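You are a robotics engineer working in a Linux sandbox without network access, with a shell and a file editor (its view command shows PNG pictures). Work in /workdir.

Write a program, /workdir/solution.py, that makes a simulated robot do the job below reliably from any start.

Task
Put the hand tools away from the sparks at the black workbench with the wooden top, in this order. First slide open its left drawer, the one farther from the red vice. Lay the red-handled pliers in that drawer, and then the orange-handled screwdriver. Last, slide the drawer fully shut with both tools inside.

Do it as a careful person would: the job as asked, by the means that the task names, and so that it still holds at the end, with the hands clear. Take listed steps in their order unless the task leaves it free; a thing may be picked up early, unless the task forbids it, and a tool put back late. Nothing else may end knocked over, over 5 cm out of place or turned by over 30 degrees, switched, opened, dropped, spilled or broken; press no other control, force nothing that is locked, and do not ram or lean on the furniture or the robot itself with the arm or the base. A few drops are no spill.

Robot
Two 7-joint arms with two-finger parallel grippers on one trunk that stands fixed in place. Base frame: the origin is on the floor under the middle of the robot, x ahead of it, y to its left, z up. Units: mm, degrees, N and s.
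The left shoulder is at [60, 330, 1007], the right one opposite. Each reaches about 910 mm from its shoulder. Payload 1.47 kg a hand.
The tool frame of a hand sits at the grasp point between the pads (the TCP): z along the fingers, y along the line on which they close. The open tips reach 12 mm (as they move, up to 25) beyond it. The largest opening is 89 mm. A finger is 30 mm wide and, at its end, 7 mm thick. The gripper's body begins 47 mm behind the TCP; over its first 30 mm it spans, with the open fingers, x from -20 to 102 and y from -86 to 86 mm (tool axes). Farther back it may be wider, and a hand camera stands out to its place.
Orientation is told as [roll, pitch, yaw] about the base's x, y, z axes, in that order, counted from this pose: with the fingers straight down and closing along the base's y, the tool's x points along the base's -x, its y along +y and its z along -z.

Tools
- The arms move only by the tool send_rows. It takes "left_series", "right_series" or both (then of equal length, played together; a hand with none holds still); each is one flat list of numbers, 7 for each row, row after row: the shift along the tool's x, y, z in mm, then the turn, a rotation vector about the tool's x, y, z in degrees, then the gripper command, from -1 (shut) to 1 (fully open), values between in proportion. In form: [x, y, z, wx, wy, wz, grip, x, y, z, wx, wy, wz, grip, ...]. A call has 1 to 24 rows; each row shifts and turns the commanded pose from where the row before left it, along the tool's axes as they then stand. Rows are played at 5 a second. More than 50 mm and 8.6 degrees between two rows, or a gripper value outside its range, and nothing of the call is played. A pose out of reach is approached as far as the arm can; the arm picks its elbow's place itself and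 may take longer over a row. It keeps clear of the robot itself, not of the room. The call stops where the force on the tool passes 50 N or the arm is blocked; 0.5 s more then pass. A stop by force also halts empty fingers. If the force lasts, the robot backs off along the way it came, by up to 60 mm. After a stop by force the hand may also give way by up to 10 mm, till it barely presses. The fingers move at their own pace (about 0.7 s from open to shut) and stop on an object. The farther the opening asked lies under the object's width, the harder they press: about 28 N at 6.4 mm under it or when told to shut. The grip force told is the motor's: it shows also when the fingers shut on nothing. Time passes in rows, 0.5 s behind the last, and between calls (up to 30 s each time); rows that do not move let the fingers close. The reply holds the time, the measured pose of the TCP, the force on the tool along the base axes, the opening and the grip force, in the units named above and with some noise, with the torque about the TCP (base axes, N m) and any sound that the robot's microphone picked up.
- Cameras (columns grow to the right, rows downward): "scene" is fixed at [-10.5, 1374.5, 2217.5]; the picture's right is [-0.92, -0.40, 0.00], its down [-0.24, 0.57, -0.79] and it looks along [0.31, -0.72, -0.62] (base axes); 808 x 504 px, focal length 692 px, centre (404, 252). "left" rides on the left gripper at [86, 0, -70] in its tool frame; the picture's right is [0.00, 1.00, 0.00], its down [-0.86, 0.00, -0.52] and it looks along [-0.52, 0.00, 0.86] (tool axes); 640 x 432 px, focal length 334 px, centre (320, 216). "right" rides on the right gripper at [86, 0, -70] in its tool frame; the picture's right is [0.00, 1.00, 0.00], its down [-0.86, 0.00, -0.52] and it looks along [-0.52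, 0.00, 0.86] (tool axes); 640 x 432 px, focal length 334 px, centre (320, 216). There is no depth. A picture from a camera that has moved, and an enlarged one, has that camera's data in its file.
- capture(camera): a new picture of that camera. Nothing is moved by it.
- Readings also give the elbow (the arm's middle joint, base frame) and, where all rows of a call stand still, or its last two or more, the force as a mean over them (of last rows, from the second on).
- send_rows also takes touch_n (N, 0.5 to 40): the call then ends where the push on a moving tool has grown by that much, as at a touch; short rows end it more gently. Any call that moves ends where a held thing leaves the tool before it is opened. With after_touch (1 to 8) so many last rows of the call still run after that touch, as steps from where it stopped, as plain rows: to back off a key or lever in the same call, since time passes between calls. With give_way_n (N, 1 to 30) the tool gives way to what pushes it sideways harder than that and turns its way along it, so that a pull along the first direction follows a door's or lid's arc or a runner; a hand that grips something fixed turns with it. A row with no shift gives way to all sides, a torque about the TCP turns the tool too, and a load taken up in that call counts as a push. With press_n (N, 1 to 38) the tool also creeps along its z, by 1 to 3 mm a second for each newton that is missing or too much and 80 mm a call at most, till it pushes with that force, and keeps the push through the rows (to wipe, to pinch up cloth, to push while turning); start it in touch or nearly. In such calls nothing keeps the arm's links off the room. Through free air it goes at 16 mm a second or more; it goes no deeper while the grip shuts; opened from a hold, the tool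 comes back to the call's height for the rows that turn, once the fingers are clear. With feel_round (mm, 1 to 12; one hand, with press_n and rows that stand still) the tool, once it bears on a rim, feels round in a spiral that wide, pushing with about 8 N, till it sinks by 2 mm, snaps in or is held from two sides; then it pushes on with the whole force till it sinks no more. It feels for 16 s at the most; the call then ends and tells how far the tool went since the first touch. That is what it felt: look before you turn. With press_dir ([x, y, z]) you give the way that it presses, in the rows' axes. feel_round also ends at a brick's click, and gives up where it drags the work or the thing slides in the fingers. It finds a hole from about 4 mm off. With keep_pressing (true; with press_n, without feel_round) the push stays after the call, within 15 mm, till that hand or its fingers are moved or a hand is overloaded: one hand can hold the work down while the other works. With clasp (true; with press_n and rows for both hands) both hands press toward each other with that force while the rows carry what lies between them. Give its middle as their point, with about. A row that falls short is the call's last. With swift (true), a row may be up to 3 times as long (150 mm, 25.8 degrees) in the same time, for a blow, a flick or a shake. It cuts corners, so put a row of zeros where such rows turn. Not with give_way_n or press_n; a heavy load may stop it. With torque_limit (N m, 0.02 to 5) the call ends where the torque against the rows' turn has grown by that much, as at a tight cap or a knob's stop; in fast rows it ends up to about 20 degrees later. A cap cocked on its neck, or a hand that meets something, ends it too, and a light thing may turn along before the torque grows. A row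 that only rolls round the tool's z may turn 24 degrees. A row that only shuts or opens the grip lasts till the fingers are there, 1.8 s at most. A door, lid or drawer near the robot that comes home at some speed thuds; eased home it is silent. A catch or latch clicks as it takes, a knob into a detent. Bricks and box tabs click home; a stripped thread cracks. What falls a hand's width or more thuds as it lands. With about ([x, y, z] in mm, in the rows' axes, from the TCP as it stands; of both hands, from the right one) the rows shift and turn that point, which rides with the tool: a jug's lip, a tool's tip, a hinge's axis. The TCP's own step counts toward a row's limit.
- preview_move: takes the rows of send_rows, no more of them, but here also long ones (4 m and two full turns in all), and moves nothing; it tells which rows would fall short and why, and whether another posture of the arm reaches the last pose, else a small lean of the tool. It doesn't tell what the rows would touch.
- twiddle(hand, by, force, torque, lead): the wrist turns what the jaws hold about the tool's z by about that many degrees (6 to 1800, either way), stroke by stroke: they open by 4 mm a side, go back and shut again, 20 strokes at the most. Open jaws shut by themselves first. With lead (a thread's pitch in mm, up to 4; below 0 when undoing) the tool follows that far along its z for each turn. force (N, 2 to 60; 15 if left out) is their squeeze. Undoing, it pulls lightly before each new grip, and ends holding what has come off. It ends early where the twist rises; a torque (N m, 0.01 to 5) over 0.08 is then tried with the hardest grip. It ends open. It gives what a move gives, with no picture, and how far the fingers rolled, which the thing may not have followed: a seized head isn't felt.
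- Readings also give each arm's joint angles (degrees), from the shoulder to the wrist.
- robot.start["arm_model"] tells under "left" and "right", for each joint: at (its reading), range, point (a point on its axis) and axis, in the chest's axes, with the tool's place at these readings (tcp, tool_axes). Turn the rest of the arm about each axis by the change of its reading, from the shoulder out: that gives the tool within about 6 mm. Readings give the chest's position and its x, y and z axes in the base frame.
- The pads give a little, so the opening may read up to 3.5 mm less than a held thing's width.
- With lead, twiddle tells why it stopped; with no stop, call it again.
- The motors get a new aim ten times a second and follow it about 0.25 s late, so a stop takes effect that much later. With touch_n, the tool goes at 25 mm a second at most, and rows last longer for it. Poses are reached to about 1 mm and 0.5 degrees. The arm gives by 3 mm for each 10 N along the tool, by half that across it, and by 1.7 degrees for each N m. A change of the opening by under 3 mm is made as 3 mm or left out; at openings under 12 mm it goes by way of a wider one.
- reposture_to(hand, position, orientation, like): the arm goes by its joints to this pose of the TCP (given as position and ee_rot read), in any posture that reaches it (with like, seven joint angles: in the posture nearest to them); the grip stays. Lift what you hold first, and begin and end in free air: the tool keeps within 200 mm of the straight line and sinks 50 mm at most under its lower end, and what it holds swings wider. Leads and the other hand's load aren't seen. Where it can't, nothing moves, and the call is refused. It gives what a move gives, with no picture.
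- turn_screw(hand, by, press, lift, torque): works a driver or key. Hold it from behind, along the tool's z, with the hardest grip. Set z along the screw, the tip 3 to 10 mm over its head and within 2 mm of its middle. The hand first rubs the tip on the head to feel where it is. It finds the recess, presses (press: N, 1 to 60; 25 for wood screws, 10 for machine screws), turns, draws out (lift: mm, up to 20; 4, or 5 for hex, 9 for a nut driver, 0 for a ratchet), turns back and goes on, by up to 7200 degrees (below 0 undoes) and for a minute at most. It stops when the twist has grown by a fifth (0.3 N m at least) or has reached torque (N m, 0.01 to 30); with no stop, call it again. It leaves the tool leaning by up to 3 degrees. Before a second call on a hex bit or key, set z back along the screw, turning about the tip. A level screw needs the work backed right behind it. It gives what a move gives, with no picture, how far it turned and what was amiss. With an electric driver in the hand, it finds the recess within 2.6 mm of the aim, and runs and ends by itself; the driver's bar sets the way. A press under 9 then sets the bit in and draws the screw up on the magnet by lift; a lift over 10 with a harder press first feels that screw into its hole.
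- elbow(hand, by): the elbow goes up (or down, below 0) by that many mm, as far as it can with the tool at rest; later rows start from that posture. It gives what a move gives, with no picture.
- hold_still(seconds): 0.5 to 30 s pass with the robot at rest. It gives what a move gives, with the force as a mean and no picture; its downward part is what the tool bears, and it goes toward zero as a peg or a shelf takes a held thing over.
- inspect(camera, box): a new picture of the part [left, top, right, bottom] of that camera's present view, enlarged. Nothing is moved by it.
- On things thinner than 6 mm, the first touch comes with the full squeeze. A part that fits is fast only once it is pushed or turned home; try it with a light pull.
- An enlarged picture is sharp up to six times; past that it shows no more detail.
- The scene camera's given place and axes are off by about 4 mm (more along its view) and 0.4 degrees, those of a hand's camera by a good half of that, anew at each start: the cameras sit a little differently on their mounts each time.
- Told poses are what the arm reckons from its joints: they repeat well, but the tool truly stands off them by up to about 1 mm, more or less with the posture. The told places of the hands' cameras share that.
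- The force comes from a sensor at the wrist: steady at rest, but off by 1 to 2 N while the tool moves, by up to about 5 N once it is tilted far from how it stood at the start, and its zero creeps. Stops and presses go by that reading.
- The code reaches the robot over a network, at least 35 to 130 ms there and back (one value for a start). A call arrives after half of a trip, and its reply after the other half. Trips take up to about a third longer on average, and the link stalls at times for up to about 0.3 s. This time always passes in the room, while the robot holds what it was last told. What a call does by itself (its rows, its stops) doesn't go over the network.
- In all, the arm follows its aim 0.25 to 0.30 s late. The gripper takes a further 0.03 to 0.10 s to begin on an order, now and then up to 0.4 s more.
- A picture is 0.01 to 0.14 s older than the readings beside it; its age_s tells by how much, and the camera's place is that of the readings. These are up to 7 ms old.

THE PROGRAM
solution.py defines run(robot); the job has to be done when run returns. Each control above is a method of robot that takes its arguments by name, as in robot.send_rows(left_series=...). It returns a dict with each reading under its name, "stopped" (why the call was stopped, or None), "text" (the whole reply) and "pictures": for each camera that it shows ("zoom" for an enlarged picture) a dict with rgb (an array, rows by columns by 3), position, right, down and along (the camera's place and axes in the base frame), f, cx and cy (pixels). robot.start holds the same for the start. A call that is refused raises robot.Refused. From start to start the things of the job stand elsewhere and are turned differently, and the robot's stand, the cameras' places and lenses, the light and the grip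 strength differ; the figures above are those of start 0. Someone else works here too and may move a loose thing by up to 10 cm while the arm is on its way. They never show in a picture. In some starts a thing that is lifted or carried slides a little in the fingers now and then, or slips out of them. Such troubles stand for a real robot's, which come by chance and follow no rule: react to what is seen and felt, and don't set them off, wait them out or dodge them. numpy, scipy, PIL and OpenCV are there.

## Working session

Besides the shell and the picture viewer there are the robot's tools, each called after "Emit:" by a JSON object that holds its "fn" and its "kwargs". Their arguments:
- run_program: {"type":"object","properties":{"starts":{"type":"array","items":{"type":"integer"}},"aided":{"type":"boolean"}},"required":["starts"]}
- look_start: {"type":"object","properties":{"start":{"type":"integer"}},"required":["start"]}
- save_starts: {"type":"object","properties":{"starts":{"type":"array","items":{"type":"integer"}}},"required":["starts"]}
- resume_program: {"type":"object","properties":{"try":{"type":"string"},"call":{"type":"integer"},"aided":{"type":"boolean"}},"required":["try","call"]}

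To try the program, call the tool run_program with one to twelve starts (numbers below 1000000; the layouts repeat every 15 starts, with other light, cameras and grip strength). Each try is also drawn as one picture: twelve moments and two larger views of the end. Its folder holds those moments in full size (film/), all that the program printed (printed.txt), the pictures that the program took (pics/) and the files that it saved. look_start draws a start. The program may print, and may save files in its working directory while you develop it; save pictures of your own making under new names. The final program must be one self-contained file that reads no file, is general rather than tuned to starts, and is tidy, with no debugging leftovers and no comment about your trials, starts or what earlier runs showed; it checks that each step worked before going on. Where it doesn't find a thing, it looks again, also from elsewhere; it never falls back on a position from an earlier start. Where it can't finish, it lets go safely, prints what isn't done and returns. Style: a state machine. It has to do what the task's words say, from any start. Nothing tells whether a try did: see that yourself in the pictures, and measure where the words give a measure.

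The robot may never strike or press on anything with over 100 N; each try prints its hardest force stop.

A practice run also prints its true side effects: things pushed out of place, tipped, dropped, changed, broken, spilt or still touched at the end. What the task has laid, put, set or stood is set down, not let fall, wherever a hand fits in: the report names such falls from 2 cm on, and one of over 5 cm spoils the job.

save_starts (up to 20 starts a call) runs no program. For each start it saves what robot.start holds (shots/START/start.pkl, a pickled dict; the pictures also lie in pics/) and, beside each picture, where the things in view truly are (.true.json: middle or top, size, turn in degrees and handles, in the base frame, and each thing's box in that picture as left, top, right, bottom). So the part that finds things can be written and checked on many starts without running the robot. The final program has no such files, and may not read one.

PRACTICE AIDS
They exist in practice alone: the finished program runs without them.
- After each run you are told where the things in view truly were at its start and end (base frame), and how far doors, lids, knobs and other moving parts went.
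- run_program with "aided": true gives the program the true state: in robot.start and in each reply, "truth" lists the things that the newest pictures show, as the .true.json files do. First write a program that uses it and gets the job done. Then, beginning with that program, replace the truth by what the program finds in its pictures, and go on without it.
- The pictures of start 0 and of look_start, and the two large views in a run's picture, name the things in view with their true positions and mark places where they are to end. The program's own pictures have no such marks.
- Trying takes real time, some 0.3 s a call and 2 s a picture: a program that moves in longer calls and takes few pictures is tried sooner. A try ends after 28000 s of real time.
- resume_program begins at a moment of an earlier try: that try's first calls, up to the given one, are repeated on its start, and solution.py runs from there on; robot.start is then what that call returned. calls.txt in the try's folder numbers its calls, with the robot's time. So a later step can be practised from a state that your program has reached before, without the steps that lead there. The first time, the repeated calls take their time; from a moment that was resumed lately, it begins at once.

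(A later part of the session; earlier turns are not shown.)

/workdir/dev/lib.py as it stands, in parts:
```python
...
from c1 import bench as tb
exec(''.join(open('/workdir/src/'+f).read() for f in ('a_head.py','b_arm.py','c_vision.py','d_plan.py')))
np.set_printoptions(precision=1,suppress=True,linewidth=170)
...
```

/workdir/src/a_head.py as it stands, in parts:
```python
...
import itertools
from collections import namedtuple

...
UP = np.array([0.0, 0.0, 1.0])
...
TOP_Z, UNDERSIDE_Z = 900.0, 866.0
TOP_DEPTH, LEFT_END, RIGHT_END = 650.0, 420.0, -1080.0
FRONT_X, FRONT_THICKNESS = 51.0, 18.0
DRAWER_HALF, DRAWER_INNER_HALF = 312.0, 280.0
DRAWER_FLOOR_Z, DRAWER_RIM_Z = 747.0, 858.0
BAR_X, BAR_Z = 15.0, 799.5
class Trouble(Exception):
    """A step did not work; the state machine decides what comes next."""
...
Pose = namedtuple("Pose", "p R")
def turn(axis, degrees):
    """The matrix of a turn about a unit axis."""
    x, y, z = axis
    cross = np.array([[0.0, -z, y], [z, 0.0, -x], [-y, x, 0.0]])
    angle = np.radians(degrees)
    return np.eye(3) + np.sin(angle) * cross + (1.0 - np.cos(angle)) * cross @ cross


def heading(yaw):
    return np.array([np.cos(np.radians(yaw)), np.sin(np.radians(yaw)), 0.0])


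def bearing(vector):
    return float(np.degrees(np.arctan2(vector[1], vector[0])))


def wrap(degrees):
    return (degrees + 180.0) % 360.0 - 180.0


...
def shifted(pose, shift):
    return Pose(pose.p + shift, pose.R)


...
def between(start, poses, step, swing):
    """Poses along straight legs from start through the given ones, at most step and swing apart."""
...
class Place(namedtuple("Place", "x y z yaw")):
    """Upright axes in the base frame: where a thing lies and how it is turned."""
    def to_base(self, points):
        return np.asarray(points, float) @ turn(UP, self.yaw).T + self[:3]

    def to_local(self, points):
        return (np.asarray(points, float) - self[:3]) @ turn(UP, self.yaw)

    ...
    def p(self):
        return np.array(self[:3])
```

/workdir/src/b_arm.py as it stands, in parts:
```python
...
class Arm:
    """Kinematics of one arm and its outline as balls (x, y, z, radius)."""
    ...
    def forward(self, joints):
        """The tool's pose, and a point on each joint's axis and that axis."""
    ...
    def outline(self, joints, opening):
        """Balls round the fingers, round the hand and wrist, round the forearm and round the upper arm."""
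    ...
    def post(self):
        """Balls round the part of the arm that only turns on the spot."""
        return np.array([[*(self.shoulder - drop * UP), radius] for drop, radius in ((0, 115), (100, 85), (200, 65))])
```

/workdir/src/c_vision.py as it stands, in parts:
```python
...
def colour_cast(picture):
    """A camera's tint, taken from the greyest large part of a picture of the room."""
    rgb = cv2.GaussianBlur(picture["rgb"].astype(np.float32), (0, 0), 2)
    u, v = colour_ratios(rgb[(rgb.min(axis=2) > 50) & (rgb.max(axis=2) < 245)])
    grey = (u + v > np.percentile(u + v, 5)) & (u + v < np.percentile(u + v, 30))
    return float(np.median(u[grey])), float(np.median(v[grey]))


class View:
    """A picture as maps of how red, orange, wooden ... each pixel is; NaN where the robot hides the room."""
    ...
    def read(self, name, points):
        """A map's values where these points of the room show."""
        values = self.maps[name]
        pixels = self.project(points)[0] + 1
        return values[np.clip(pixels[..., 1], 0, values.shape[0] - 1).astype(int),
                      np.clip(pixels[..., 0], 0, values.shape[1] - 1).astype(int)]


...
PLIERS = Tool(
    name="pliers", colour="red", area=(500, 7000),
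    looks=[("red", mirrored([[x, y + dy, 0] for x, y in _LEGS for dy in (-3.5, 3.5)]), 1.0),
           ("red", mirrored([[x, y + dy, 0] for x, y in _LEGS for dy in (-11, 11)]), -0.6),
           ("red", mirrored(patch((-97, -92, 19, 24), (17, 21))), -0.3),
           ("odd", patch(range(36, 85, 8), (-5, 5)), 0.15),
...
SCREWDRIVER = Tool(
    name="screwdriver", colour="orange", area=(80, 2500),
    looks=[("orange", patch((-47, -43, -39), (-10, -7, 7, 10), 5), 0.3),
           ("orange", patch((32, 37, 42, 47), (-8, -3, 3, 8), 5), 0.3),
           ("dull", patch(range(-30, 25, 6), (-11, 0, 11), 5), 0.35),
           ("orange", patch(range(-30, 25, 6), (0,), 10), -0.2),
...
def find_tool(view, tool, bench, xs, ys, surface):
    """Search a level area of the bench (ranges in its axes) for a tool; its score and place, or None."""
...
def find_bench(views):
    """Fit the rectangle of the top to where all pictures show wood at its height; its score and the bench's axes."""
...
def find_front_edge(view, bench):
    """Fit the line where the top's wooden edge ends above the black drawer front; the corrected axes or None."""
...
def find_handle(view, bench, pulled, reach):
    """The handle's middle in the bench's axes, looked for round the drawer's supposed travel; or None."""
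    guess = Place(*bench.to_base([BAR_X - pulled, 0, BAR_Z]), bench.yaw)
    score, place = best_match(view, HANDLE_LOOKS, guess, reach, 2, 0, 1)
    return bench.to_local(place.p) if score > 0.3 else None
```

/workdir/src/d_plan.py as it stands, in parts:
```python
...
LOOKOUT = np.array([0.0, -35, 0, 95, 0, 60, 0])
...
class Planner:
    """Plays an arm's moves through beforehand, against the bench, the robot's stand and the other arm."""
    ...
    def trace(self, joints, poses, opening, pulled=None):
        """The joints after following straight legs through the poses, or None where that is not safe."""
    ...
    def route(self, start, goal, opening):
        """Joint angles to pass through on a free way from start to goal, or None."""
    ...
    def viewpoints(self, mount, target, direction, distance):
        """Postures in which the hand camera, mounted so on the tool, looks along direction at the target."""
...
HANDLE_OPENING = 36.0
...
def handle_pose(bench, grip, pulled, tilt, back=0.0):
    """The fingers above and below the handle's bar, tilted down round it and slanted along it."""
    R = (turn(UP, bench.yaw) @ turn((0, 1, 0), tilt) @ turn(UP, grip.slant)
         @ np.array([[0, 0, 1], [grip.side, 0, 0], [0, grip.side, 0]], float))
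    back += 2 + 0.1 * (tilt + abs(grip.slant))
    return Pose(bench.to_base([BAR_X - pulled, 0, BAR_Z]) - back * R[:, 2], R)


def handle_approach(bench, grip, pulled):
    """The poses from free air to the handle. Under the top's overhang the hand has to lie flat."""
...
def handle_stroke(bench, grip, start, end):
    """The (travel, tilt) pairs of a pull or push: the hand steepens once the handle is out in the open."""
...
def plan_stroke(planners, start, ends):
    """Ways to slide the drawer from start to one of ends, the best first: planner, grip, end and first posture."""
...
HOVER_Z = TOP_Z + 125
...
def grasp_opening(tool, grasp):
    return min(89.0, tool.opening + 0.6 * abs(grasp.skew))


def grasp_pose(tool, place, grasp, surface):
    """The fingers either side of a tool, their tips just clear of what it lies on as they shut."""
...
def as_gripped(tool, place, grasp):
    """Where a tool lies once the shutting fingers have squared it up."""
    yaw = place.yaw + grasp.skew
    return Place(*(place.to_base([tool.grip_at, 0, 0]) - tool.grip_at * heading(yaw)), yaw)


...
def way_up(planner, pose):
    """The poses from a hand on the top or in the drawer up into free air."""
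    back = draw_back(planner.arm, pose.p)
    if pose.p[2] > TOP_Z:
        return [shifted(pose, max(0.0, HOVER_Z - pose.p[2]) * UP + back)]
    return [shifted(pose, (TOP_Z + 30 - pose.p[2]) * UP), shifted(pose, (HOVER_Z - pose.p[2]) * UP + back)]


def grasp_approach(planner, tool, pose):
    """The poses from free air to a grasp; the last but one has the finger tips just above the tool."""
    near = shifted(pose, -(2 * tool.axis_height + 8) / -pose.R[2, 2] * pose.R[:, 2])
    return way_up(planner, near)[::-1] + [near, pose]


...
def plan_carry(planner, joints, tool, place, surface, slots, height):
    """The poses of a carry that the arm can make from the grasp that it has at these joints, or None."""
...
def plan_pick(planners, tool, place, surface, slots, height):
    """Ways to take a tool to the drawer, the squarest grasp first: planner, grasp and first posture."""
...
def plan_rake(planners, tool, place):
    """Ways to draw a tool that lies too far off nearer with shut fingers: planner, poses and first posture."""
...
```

```bash
cd /workdir/src; cat > e_rig.py <<'E'


# ---------------------------------------------------------------- driving the robot

LEVEL = np.diag([-1.0, 1.0, -1.0])


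class Rig:
    """The robot's controls in terms of poses in the base frame, and its latest readings."""

    def __init__(self, robot):
        self.robot = robot
        self.readings = dict(robot.start)
        self.arms = [Arm(robot.start, name) for name in ("left", "right")]
        self.aims = {arm.name: self.pose(arm) for arm in self.arms}
        self.grips = {arm.name: self.opening(arm) for arm in self.arms}
        pictures = robot.start["pictures"]
        self.casts = {camera: colour_cast(picture) for camera, picture in pictures.items()}
        self.mounts = {}
        for arm in self.arms:
            picture, tool = pictures[arm.name], self.pose(arm)
            self.mounts[arm.name] = Pose((picture["position"] - tool.p) @ tool.R,
                                         tool.R.T @ np.c_[picture["right"], picture["down"], picture["along"]])

    def pose(self, arm):
        turned = Rotation.from_euler("xyz", self.readings[arm.name + "_ee_rot"], degrees=True)
        return Pose(np.array(self.readings[arm.name + "_position"], float), turned.as_matrix() @ LEVEL)

    def joints(self, arm):
        return np.array(self.readings[arm.name + "_joint angles"], float)

    def opening(self, arm):
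        return self.readings[arm.name + "_opening"]

    def force(self, arm):
        return np.array(self.readings[arm.name + "_force"], float)

    def balls(self, arms):
        return np.vstack([balls for arm in arms
                          for balls in arm.outline(self.joints(arm), self.opening(arm)) + (arm.post(),)])

    def other(self, arm):
        return [each for each in self.arms if each is not arm]

    def view_of(self, camera, picture):
        carrier = next((arm for arm in self.arms if arm.name == camera), None)
        hand = carrier and (self.pose(carrier), self.opening(carrier))
        return View(picture, self.casts[camera], self.balls(self.other(carrier)), hand)

    def look(self, camera):
        return self.view_of(camera, self.robot.capture(camera=camera)["pictures"][camera])

    def _play(self, arm, rows, **options):
        grip = float(np.clip(self.grips[arm.name] / 44.5 - 1, -1, 1))
        series = [float(value) for row in rows for value in (*row, grip)]
        reply = self.robot.send_rows(**{arm.name + "_series": series}, **options)
        self.readings.update(reply)
        return reply["stopped"]

    def set_grip(self, arm, opening):
        self.grips[arm.name] = opening
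        self._play(arm, [np.zeros(6)])

    def feel(self, arm, poses, step=5.0, swing=4.0, **options):
        """Follow straight legs through the poses; why the arm stopped on the way, or None."""
        path = between(self.aims[arm.name], poses, step, swing)
        for first in range(0, len(path), 24):
            rows = []
            for pose in path[first:first + 24]:
                aim = self.aims[arm.name]
                rows.append([*((pose.p - aim.p) @ aim.R),
                             *Rotation.from_matrix(aim.R.T @ pose.R).as_rotvec(degrees=True)])
                self.aims[arm.name] = pose
            stopped = self._play(arm, rows, **options)
            if not stopped and np.linalg.norm(self.pose(arm).p - self.aims[arm.name].p) > 12:
                stopped = "the hand fell short of its aim"
            if stopped:
                self.aims[arm.name] = self.pose(arm)
                return stopped
        return None

    def move(self, arm, poses, step=30.0, swing=7.0, **options):
        stopped = self.feel(arm, poses, step, swing, **options)
        if stopped:
            raise Trouble(stopped)

    def reposture(self, arm, goal):
        """Go straight in the joints, in stretches short enough for the tool not to swing wide."""
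        start = self.joints(arm)
        count = int(np.ceil((np.abs(goal - start) / [50, 35, 50, 45, 70, 60, 150]).max()))
        for joints in np.linspace(start, goal, count + 1)[1:]:
            pose = arm.forward(joints)[0]
            orientation = Rotation.from_matrix(pose.R @ LEVEL).as_euler("xyz", degrees=True)
            try:
                reply = self.robot.reposture_to(hand=arm.name, position=pose.p.tolist(),
                                                orientation=orientation.tolist(), like=joints.tolist())
            except self.robot.Refused as refusal:
                raise Trouble(f"the arm cannot go that way ({refusal})") from None
            self.readings.update(reply)
            if reply["stopped"] or np.linalg.norm(self.pose(arm).p - pose.p) > 12:
                self.aims[arm.name] = self.pose(arm)
                raise Trouble(reply["stopped"] or "the arm did not arrive")
            self.aims[arm.name] = pose
E
cat > f_job.py <<'E'


# ---------------------------------------------------------------- the job

PULLS = (300, 280, 260)
OPEN_ENOUGH = 245
SLOTS = (-125.0, 125.0)
CARRY_HEIGHT = 85.0


class Job:
    """The state machine. Each state is a method that returns the next one, or None at the end."""

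    def __init__(self, robot):
        self.rig = Rig(robot)
        self.bench = None
        self.pulled = 0.0
        self.shut_at = 0.0
        self.inside = {}
        self.tool = self.place = self.surface = None
        self.arm = self.grasp = self.carry_poses = None
        self.holding = False
        self.opened = self.shut = False
        self.visits = Counter()

    def run(self):
        state = self.survey
        while state:
            name = state.__name__
            self.visits[name] += 1
            if self.visits[name] > 12:
                state = self.give_up
                continue
            try:
                state = state()
            except Trouble as trouble:
                print(f"{name}: {trouble}")
                state = self.recover

    # ---- getting about

    def planner(self, arm):
        return Planner(arm, self.bench, self.pulled, self.rig.balls(self.rig.other(arm)))

    def lookout(self, arm, aside=0.0):
        """A raised posture from which the hand camera overlooks this arm's half of the bench."""
        towards = bearing(self.bench.to_base([250, 300 * arm.side - 200, 0]) - arm.shoulder) if self.bench else 0.0
        return np.r_[arm.sense * (towards + aside), LOOKOUT[1:]]

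    def planners(self, target):
        """A planner for each arm, the nearer first, with the other arm taken to be at its lookout."""
        def parked(arm):
            return np.vstack(arm.outline(self.lookout(arm), 89) + (arm.post(),))

        arms = sorted(self.rig.arms, key=lambda arm: np.linalg.norm(arm.shoulder - target))
        return [Planner(arm, self.bench, self.pulled, parked(*self.rig.other(arm))) for arm in arms]

    def travel(self, arm, goal):
        if np.abs(self.rig.joints(arm) - goal).max() > 1.5:
            stops = self.planner(arm).route(self.rig.joints(arm), goal, self.rig.opening(arm))
            if stops is None:
                raise Trouble("no free way for the arm")
            for stop in stops:
                self.rig.reposture(arm, stop)

    def bring(self, arm, goals):
        """Park the other arm and take this one to a posture."""
        other, = self.rig.other(arm)
        if np.abs(self.rig.joints(other) - self.lookout(other)).max() > 10:
            self.travel(other, self.lookout(other))
        self.travel(arm, goals)

    def park(self):
        for arm in sorted(self.rig.arms, key=lambda arm: arm is not self.arm):
            self.travel(arm, self.lookout(arm))

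    def views_of(self, target, angles, distance):
        """Pictures of a point in the bench's axes, one from each (lean towards the bench, turn to its left)."""
        target = self.bench.to_base(target)
        for lean, slant in angles:
            direction = turn(UP, self.bench.yaw + slant) @ turn((0, 1, 0), -lean) @ -UP
            choices = [(np.abs(joints - self.rig.joints(planner.arm)).sum() + 150 * (planner.arm is not self.arm),
                        planner.arm, joints) for planner in self.planners(target)
                       for joints in planner.viewpoints(self.rig.mounts[planner.arm.name], target, direction, distance)]
            for _, arm, joints in sorted(choices, key=lambda choice: choice[0])[:3]:
                try:
                    self.bring(arm, joints)
                except Trouble:
                    continue
                self.arm = arm
                self.rig.set_grip(arm, 89.0)
                yield self.rig.look(arm.name)
                break

    # ---- finding the bench and its drawer

    def survey(self):
        rig = self.rig
        views = [rig.look(camera) for camera in rig.casts]
        score, bench = find_bench(views)
        self.bench = bench if score > 0.35 else None
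        for aside in (0, -35, 35):
            for arm in rig.arms:
                self.travel(arm, self.lookout(arm, aside))
            views += [rig.look(camera) for camera in rig.casts]
            score, bench = find_bench(views)
            if score > 0.65:
                self.bench = bench
                return self.find_drawer
        raise Trouble("the workbench is not to be seen")

    def find_drawer(self):
        """The top's front edge gives the drawer's way; the handle next to the top's left end is the one wanted."""
        for view in self.views_of([BAR_X, 0, BAR_Z], ((45, 0), (40, 20), (40, -20), (55, 0), (35, 0)), 380):
            bench = find_front_edge(view, self.bench)
            handle = find_handle(view, bench, 0, 100) if bench else None
            if handle is not None and abs(handle[0] - BAR_X) < 15:
                self.bench = Place(*bench.to_base([(handle[0] - BAR_X) / 2, handle[1], 0]), bench.yaw)
                return self.open_drawer
        raise Trouble("the left drawer's handle is not to be seen")

    # ---- sliding the drawer

    def slide(self, ends):
        """Take the handle, slide the drawer to one of ends and let go. True if it came up against its stop."""
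        rig, bench = self.rig, self.bench
        plans = plan_stroke(self.planners(bench.to_base([-self.pulled, 0, BAR_Z])), self.pulled, ends)
        for planner, grip, end, joints in itertools.islice(plans, self.visits["recover"] % 2, 6):
            try:
                self.bring(planner.arm, joints)
                break
            except Trouble:
                continue
        else:
            raise Trouble("the handle is out of reach")
        self.arm = arm = planner.arm
        approach = handle_approach(bench, grip, self.pulled)
        rig.set_grip(arm, HANDLE_OPENING)
        rig.move(arm, approach[1:2], step=20)
        try:
            rig.feel(arm, approach[2:], touch_n=6)
            self.take_handle()
            for travel, tilt in handle_stroke(bench, grip, self.pulled, end):
                pose = handle_pose(bench, grip, travel, tilt)
                if abs(travel - self.pulled) < 1:
                    rig.set_grip(arm, 22.0)
                    rig.move(arm, [pose], swing=5)
                    self.take_handle()
                elif self.draw_handle(pose, travel):
                    return True
            return False
        finally:
            rig.set_grip(arm, HANDLE_OPENING)
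            here = rig.aims[arm.name]
            rig.move(arm, [shifted(here, -50 * here.R[:, 2])], step=12)
            rig.move(arm, handle_approach(bench, grip, self.pulled, here)[:1], step=20)

    def take_handle(self):
        self.rig.set_grip(self.arm, 0.0)
        if not 6 < self.rig.opening(self.arm) < 18:
            raise Trouble("the fingers did not close on the handle")

    def draw_handle(self, pose, travel):
        """Move the held handle along the runners to this travel. True if the drawer stopped short of it."""
        rig, arm, inward = self.rig, self.arm, heading(self.bench.yaw)
        held = rig.pose(arm).p
        rig.move(arm, [Pose(held, rig.aims[arm.name].R)])
        stopped = rig.feel(arm, [Pose(held + (self.pulled - travel) * inward, rig.aims[arm.name].R)], touch_n=22)
        self.pulled -= (rig.pose(arm).p - held) @ inward
        if rig.opening(arm) < 6:
            raise Trouble("the handle slipped from the fingers")
        return bool(stopped)

    def open_drawer(self):
        self.slide(PULLS)
        return self.check_drawer

    def check_drawer(self):
        """Look into the drawer: how far it is out and which tools lie in it decide what comes next."""
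        expected = set(self.inside)
        self.inside, handle = {}, None
        middle = [(FRONT_X - self.pulled) / 2, 0, DRAWER_FLOOR_Z]
        for view in self.views_of(middle, ((10, 0), (18, 40), (18, -40), (0, 0)), 440):
            found = find_handle(view, self.bench, self.pulled, 40)
            handle = handle if found is None else found
            for tool in TOOLS:
                fit = find_tool(view, tool, self.bench, (FRONT_X - self.pulled, 120),
                                (-DRAWER_INNER_HALF, DRAWER_INNER_HALF), DRAWER_FLOOR_Z)
                if fit:
                    self.inside[tool.name] = fit[1]
            if handle is not None and expected <= set(self.inside):
                break
        if handle is None:
            raise Trouble("the drawer's handle is not where it was left")
        if abs(BAR_X - handle[0] - self.pulled) > 10:
            self.pulled = BAR_X - handle[0]
        if self.pulled < OPEN_ENOUGH and len(self.inside) < len(TOOLS):
            return self.open_drawer
        self.opened = True
        self.tool = next((tool for tool in TOOLS if tool.name not in self.inside), None)
        return self.look_for_tool if self.tool else self.shut_drawer

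    def shut_drawer(self):
        home = self.slide((-8,))
        if not (home and self.pulled < 6):
            raise Trouble(f"the drawer stands {self.pulled:.0f} mm open")
        self.pulled = 0.0
        return self.check_shut

    def check_shut(self):
        for view in self.views_of([BAR_X, 0, BAR_Z], ((45, 0), (40, 20), (40, -20)), 380):
            bench = find_front_edge(view, self.bench)
            handle = find_handle(view, bench, 0, 60) if bench else None
            if handle is not None:
                if handle[0] < BAR_X - 10:
                    self.pulled = BAR_X - handle[0]
                    return self.shut_drawer
                self.shut = True
                return self.finish
        raise Trouble("the shut drawer is not to be seen")

    # ---- putting a tool away

    def on_top(self, view):
        return find_tool(view, self.tool, self.bench, (-40, TOP_DEPTH), (RIGHT_END, LEFT_END + 20), TOP_Z)

    def look_for_tool(self):
        self.park()
        fits = [fit for fit in (self.on_top(self.rig.look(camera)) for camera in self.rig.casts) if fit]
        for y in (-150, 150, -450, -750):
            if not fits:
                fits = [fit for fit in map(self.on_top, self.views_of([200, y, TOP_Z], ((25, 0),), 420)) if fit]
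        if not fits:
            raise Trouble(f"the {self.tool.name} cannot be seen")
        self.place, self.surface = max(fits)[1], TOP_Z
        return self.reach_for_tool

    def free_slots(self):
        taken = [self.bench.to_local(place.p)[1] for name, place in self.inside.items() if name != self.tool.name]
        if taken:
            return [max(SLOTS, key=lambda slot: abs(slot - taken[0]))]
        return sorted(SLOTS, key=lambda slot: abs(slot - self.bench.to_local(self.place.p)[1]))

    def sight_tool(self):
        """Find the tool anew with the working hand's camera. True if it lies about where it was thought to."""
        x, y, _ = self.bench.to_local(self.place.p)
        fit = find_tool(self.rig.look(self.arm.name), self.tool, self.bench,
                        (x - 220, x + 220), (y - 220, y + 220), self.surface)
        if fit is None:
            raise Trouble(f"the {self.tool.name} cannot be seen from the hand")
        before, self.place = self.place, fit[1]
        return np.linalg.norm(before.p - self.place.p) < 20 and abs(wrap(before.yaw - self.place.yaw)) < 10

    def reach_for_tool(self):
        plans = plan_pick(self.planners(self.place.p), self.tool, self.place, self.surface,
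                          self.free_slots(), CARRY_HEIGHT)
        for planner, grasp, joints in itertools.islice(plans, 6):
            try:
                self.bring(planner.arm, joints)
            except Trouble:
                continue
            self.arm, self.grasp = planner.arm, grasp
            self.rig.set_grip(self.arm, grasp_opening(self.tool, grasp))
            return self.take_tool if self.sight_tool() else self.reach_for_tool
        return self.rake_tool

    def rake_tool(self):
        for planner, poses, joints in itertools.islice(plan_rake(self.planners(self.place.p), self.tool, self.place), 1):
            self.bring(planner.arm, joints)
            self.arm = planner.arm
            if self.sight_tool():
                self.rig.set_grip(self.arm, 0.0)
                self.rig.move(self.arm, poses[1:2], step=20)
                self.rig.move(self.arm, poses[2:], step=5, touch_n=10)
                self.rise()
                return self.look_for_tool
            return self.reach_for_tool
        raise Trouble(f"the {self.tool.name} cannot be reached")

    def take_tool(self):
        rig, arm, tool, grasp = self.rig, self.arm, self.tool, self.grasp
        planner, opening = self.planner(arm), grasp_opening(tool, grasp)
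        approach = grasp_approach(planner, tool, grasp_pose(tool, self.place, grasp, self.surface))
        if planner.trace(rig.joints(arm), approach[1:], opening) is None:
            return self.reach_for_tool
        rig.move(arm, approach[1:-1], step=20)
        if not self.sight_tool():
            self.rise()
            return self.reach_for_tool
        near, pose = grasp_approach(planner, tool, grasp_pose(tool, self.place, grasp, self.surface))[-2:]
        rig.move(arm, [near], step=10)
        if rig.feel(arm, [shifted(pose, -4 * -pose.R[:, 2])], step=3, touch_n=3) \
                and rig.pose(arm).p[2] > pose.p[2] + 3:
            raise Trouble("the fingers met something on their way down")
        rig.move(arm, [pose])
        rig.set_grip(arm, 0.0)
        if not tool.widths[0] < rig.opening(arm) < tool.widths[1]:
            raise Trouble(f"the fingers did not close on the {tool.name}")
        self.carry_poses = plan_carry(planner, rig.joints(arm), tool, as_gripped(tool, self.place, grasp),
                                      self.surface, self.free_slots(), CARRY_HEIGHT)
        if self.carry_poses is None:
            raise Trouble(f"no way to the drawer with the {tool.name} held so")
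        self.holding = True
        return self.carry_tool

    def check_hold(self):
        if self.rig.opening(self.arm) < self.tool.widths[0] - 15:
            self.holding = False
            raise Trouble(f"the {self.tool.name} slipped from the fingers")

    def carry_tool(self):
        rig, arm, poses = self.rig, self.arm, self.carry_poses
        over = shifted(poses[-1], min(30.0, poses[-2].p[2] - poses[-1].p[2]) * UP)
        for legs, step in ((poses[:2], 12), (poses[2:-1] + [over], 22)):
            stopped = rig.feel(arm, legs, step=step, swing=7)
            self.check_hold()
            if stopped:
                raise Trouble(stopped)
        return self.lay_tool

    def lay_tool(self):
        rig, arm, rest = self.rig, self.arm, self.carry_poses[-1]
        self.set_down(rest.p[2])
        self.check_hold()
        if rig.pose(arm).p[2] > rest.p[2] + 18:
            raise Trouble(f"the {self.tool.name} came down on something")
        self.let_go()
        self.inside[self.tool.name] = None
        return self.check_drawer

    def set_down(self, rest_z):
        """Lower the held tool till it bears; one that hangs askew is pressed a little more to bring it level."""
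        for push in (2.5, 6.0):
            here = self.rig.aims[self.arm.name]
            if here.p[2] > rest_z + 4:
                self.rig.feel(self.arm, [shifted(here, (rest_z - 3 - here.p[2]) * UP)], step=4, touch_n=push)

    def let_go(self):
        self.rig.set_grip(self.arm, min(89.0, max(self.rig.opening(self.arm) + 18, self.rig.grips[self.arm.name])))
        self.holding = False
        self.rise()

    def rise(self):
        here = self.rig.aims[self.arm.name]
        self.rig.move(self.arm, [shifted(here, -15 * here.R[:, 2])], step=8)
        self.rig.move(self.arm, way_up(self.planner(self.arm), self.rig.aims[self.arm.name]), step=25)

    # ---- ending and getting out of trouble

    def recover(self):
        if self.arm and self.tool and self.rig.pose(self.arm).p[2] < HOVER_Z - 10:
            if self.holding:
                self.set_down(DRAWER_FLOOR_Z + 20)
            self.let_go()
        if not self.opened and self.pulled < 20:
            return self.survey
        return self.check_drawer if self.pulled > 100 or self.tool or not self.opened else self.check_shut

    def give_up(self):
        undone = ([] if self.opened else ["opening the drawer"]) \
            + [f"laying the {tool.name} in the drawer" for tool in TOOLS if tool.name not in self.inside] \
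            + ([] if self.shut else ["shutting the drawer"])
        print("Not done: " + ", ".join(undone) + ".")
        return None

    def finish(self):
        self.park()
        print("Both tools are in the left drawer, and it is shut.")
        return None


def run(robot):
    Job(robot).run()
E
sed -i 's/from collections import namedtuple/from collections import Counter, namedtuple/' a_head.py
python3 - <<'E'
s=open('c_vision.py').read()
s=s.replace('''
_BOW =''','''TOOLS = (PLIERS, SCREWDRIVER)

_BOW =''')
open('c_vision.py','w').write(s)
s=open('f_job.py').read()
s=s.replace("handle_approach(bench, grip, self.pulled, here)[:1]","handle_approach(bench, grip, self.pulled)[:1]")
open('f_job.py','w').write(s)
E
cat > ../dev/trace.py <<'E'


# ---- development tracing
np.set_printoptions(precision=1,suppress=True,linewidth=200)
import functools, time as _t
def _wrap(cls,name,fmt):
    f=getattr(cls,name)
    @functools.wraps(f)
    def g(*a,**k):
        r=f(*a,**k); s=fmt(r,*a,**k)
        if s: print(s)
        return r
    setattr(cls,name,g)
def _st(name):
    f=getattr(Job,name)
    @functools.wraps(f)
    def g(self):
        print(f"== {name} t={self.rig.readings['time_s']} pulled={self.pulled:.1f} arm={self.arm and self.arm.name}"+(f" {self.grasp}" if name=='take_tool' else '')+(f" bench={np.array(self.bench)}" if name in('find_drawer','open_drawer') else ''))
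        return f(self)
    setattr(Job,name,g)
for _n in 'survey find_drawer open_drawer check_drawer shut_drawer check_shut look_for_tool reach_for_tool rake_tool take_tool carry_tool lay_tool recover'.split():
    if hasattr(Job,_n): _st(_n)
def _pl(r,s,arm,rows,**k):
    extra=[l for l in s.readings['text'].split('\n') if not l.startswith(('left_','right_','chest','time_s','left joints','right joints','stopped in','stops so'))]
    return f"   rows {arm.name[0]} n={len(rows)} {k or ''} p={s.pose(arm).p} err={s.pose(arm).p-s.aims[arm.name].p} F={s.force(arm)} w={s.opening(arm)} q={s.joints(arm).round().astype(int)} {(r or '')[:90]} {extra or ''}"
_wrap(Rig,'_play',_pl)
_wrap(Rig,'reposture',lambda r,s,arm,goal:f"   post {arm.name[0]} p={s.pose(arm).p} q={s.joints(arm).round().astype(int)} dq={np.abs(s.joints(arm)-goal).max():.1f}")
def _fn(name,fmt):
    f=globals()[name]
    def g(*a,**k):
        r=f(*a,**k); print('   '+name,fmt(r,*a)); return r
    globals()[name]=g
_fn('find_tool',lambda r,v,t,*a:f"{t.name} z{a[-1]:.0f} "+(f"{r[0]:.2f} {np.array(r[1])}" if r else '-'))
_fn('find_bench',lambda r,*a:f"{r[0]:.2f} {np.array(r[1])}")
_fn('find_front_edge',lambda r,*a:f"{np.array(r)}")
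_fn('find_handle',lambda r,*a:f"{r}")
E
cat > ../build.sh <<'E'
#!/bin/bash
cd /workdir; cat src/a_head.py src/b_arm.py src/c_vision.py src/d_plan.py src/e_rig.py src/f_job.py > solution.py
for f in "$@"; do cat dev/$f.py >> solution.py; done
python3 -m py_compile solution.py && wc -l solution.py
E
chmod +x ../build.sh; ../build.sh trace
```

```text
1208 solution.py
```

Emit:
{"fn": "run_program", "kwargs": {"starts": [0]}}

```text
start 0: the program ran to its end; ended at 137 s after 97 calls; force stops 0; side effects: none; picture: runs/005_start0/film.png
truly, at the start (base frame, mm): left workbench drawer middle [845.0, 129.0, 778.0], slid to 0.0 (shut 0.0, open 415.0); pliers middle [718.0, -360.0, 908.0], turned 56.0 degrees; cross screwdriver middle [737.0, -2.0, 915.0], turned 149.0 degrees
truly, at the end (base frame, mm): left workbench drawer middle [545.0, 129.0, 778.0], slid to 300.0 (shut 0.0, open 415.0); pliers middle [762.0, -355.0, 908.0], turned 99.0 degrees; left workbench drawer inside top [646.0, 129.0, 747.0], turned -90.0 degrees; cross screwdriver middle [737.0, -2.0, 915.0], turned 149.0 degrees; tape measure middle [951.0, -300.0, 933.0], turned 0.0 degrees; right workbench drawer middle [845.0, -529.0, 778.0], slid to 0.0 (shut 0.0, open 415.0); vice jaw middle [660.0, -770.0, 970.0], slid to 0.0 (shut 0.0, open 80.0)
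truly, parts that move: left workbench drawer slides from 0 (shut) to 415 (open) mm: 0 at the start, 0 to 300 on the way, 300 at the end; right workbench drawer slides from 0 (shut) to 415 (open) mm: 0 at the start, 0 to 0 on the way, 0 at the end; vice jaw slides from 0 (shut) to 80 (open) mm: 0 at the start, 0 to 0 on the way, 0 at the end; vice screw bar turns from 0 (shut) to 200 (open) degrees: 0 at the start, 0 to 0 on the way, 0 at the end
1 -82] dq=2.0
   rows r n=1  p=[ 678.  -360.8 1024.9] err=[-0.2 -0.2 -0.1] F=[-0.1  0.1  0.2] w=75.6 q=[ -7  29   2  69   7  81 -81]  
   find_tool pliers z900 0.67 [ 736.5 -357.9  907.    74. ]
== take_tool t=106.7 pulled=300.2 arm=right Grasp(facing=0, skew=0, pitch=8, roll=0)
   rows r n=5  p=[ 734.5 -365.7  948. ] err=[ 0.3  0.1 -0.4] F=[-0.4  0.   0.2] w=75.6 q=[ -7  44   2  57   6  78 -80]  
   find_tool pliers z900 0.81 [ 702.6 -346.5  907.    67. ]
   rows r n=2  p=[ 734.  -367.7  962.3] err=[ 0.4  0.1 -1. ] F=[0.5 0.2 0. ] w=75.6 q=[ -7  44   2  54   6  80 -80]  
   rows r n=4  p=[ 678.9 -364.8 1023.8] err=[ 0.2 -0.1 -1.2] F=[ 0.   0.3 -0.4] w=75.6 q=[ -8  29   3  69   7  81 -81]  
== reach_for_tool t=111.7 pulled=300.2 arm=right
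   post r p=[ 669.1 -353.4 1025. ] q=[ -6  25   2  75   7  78 -73] dq=1.7
   rows r n=1  p=[ 669.4 -353.4 1025.4] err=[-0.  -0.5  0.4] F=[ 0.1  0.1 -0.1] w=75.6 q=[ -6  25   2  74   7  78 -73]  
   find_tool pliers z900 0.66 [ 735.4 -355.9  907.    74. ]
== reach_for_tool t=114.8 pulled=300.2 arm=right
   post r p=[ 678.5 -360.8 1025.2] q=[ -8  29   3  69   6  81 -80] dq=2.4
   rows r n=1  p=[ 678.3 -360.9 1025.2] err=[0.2 0.2 0.2] F=[ 0.1  0.3 -0.2] w=75.6 q=[ -8  29   3  69   6  81 -80]  
   find_tool pliers z900 0.63 [ 758.8 -356.9  907.   101. ]
== reach_for_tool t=117.9 pulled=300.2 arm=right
   post r p=[ 703.4 -354.6 1025.1] q=[ 2 36 -3 59 -6 84 80] dq=2.2
   rows r n=1  p=[ 703.3 -354.7 1025.3] err=[-0.5 -0.1  0.3] F=[ 0.  -0.2  0. ] w=75.6 q=[ 2 36 -3 59 -6 84 79]  
   find_tool pliers z900 0.63 [ 731.  -352.3  907.    73. ]
== reach_for_tool t=124.1 pulled=300.2 arm=right
   post r p=[ 673.1 -357.7 1025.4] q=[ -8  27   3  72   6  79 -79] dq=2.7
   rows r n=1  p=[ 673.1 -357.8 1025.3] err=[-0.5 -0.1  0.3] F=[0.  0.1 0. ] w=75.6 q=[ -8  27   3  72   6  79 -79]  
   find_tool pliers z900 0.66 [ 735.1 -355.6  907.    73. ]
== take_tool t=131.2 pulled=300.2 arm=right Grasp(facing=0, skew=0, pitch=8, roll=0)
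   rows r n=5  p=[ 733.  -363.3  949.1] err=[0.3 0.1 0.7] F=[ 0.2 -0.1  0.1] w=75.6 q=[ -7  43   3  58   6  77 -79]  
   find_tool pliers z900 0.81 [ 702.7 -345.2  907.    67. ]
   rows r n=2  p=[ 732.5 -365.6  963.5] err=[ 0.4 -0.2  0.2] F=[-0.1  0.1 -0.2] w=75.6 q=[ -7  43   3  56   6  79 -79]  
   rows r n=4  p=[ 677.5 -362.2 1025.1] err=[0.3 0.3 0.1] F=[-0.2  0.1 -0.2] w=75.6 q=[ -8  28   4  70   6  80 -79]  
Not done: laying the pliers in the drawer, laying the screwdriver in the drawer, shutting the drawer.
```

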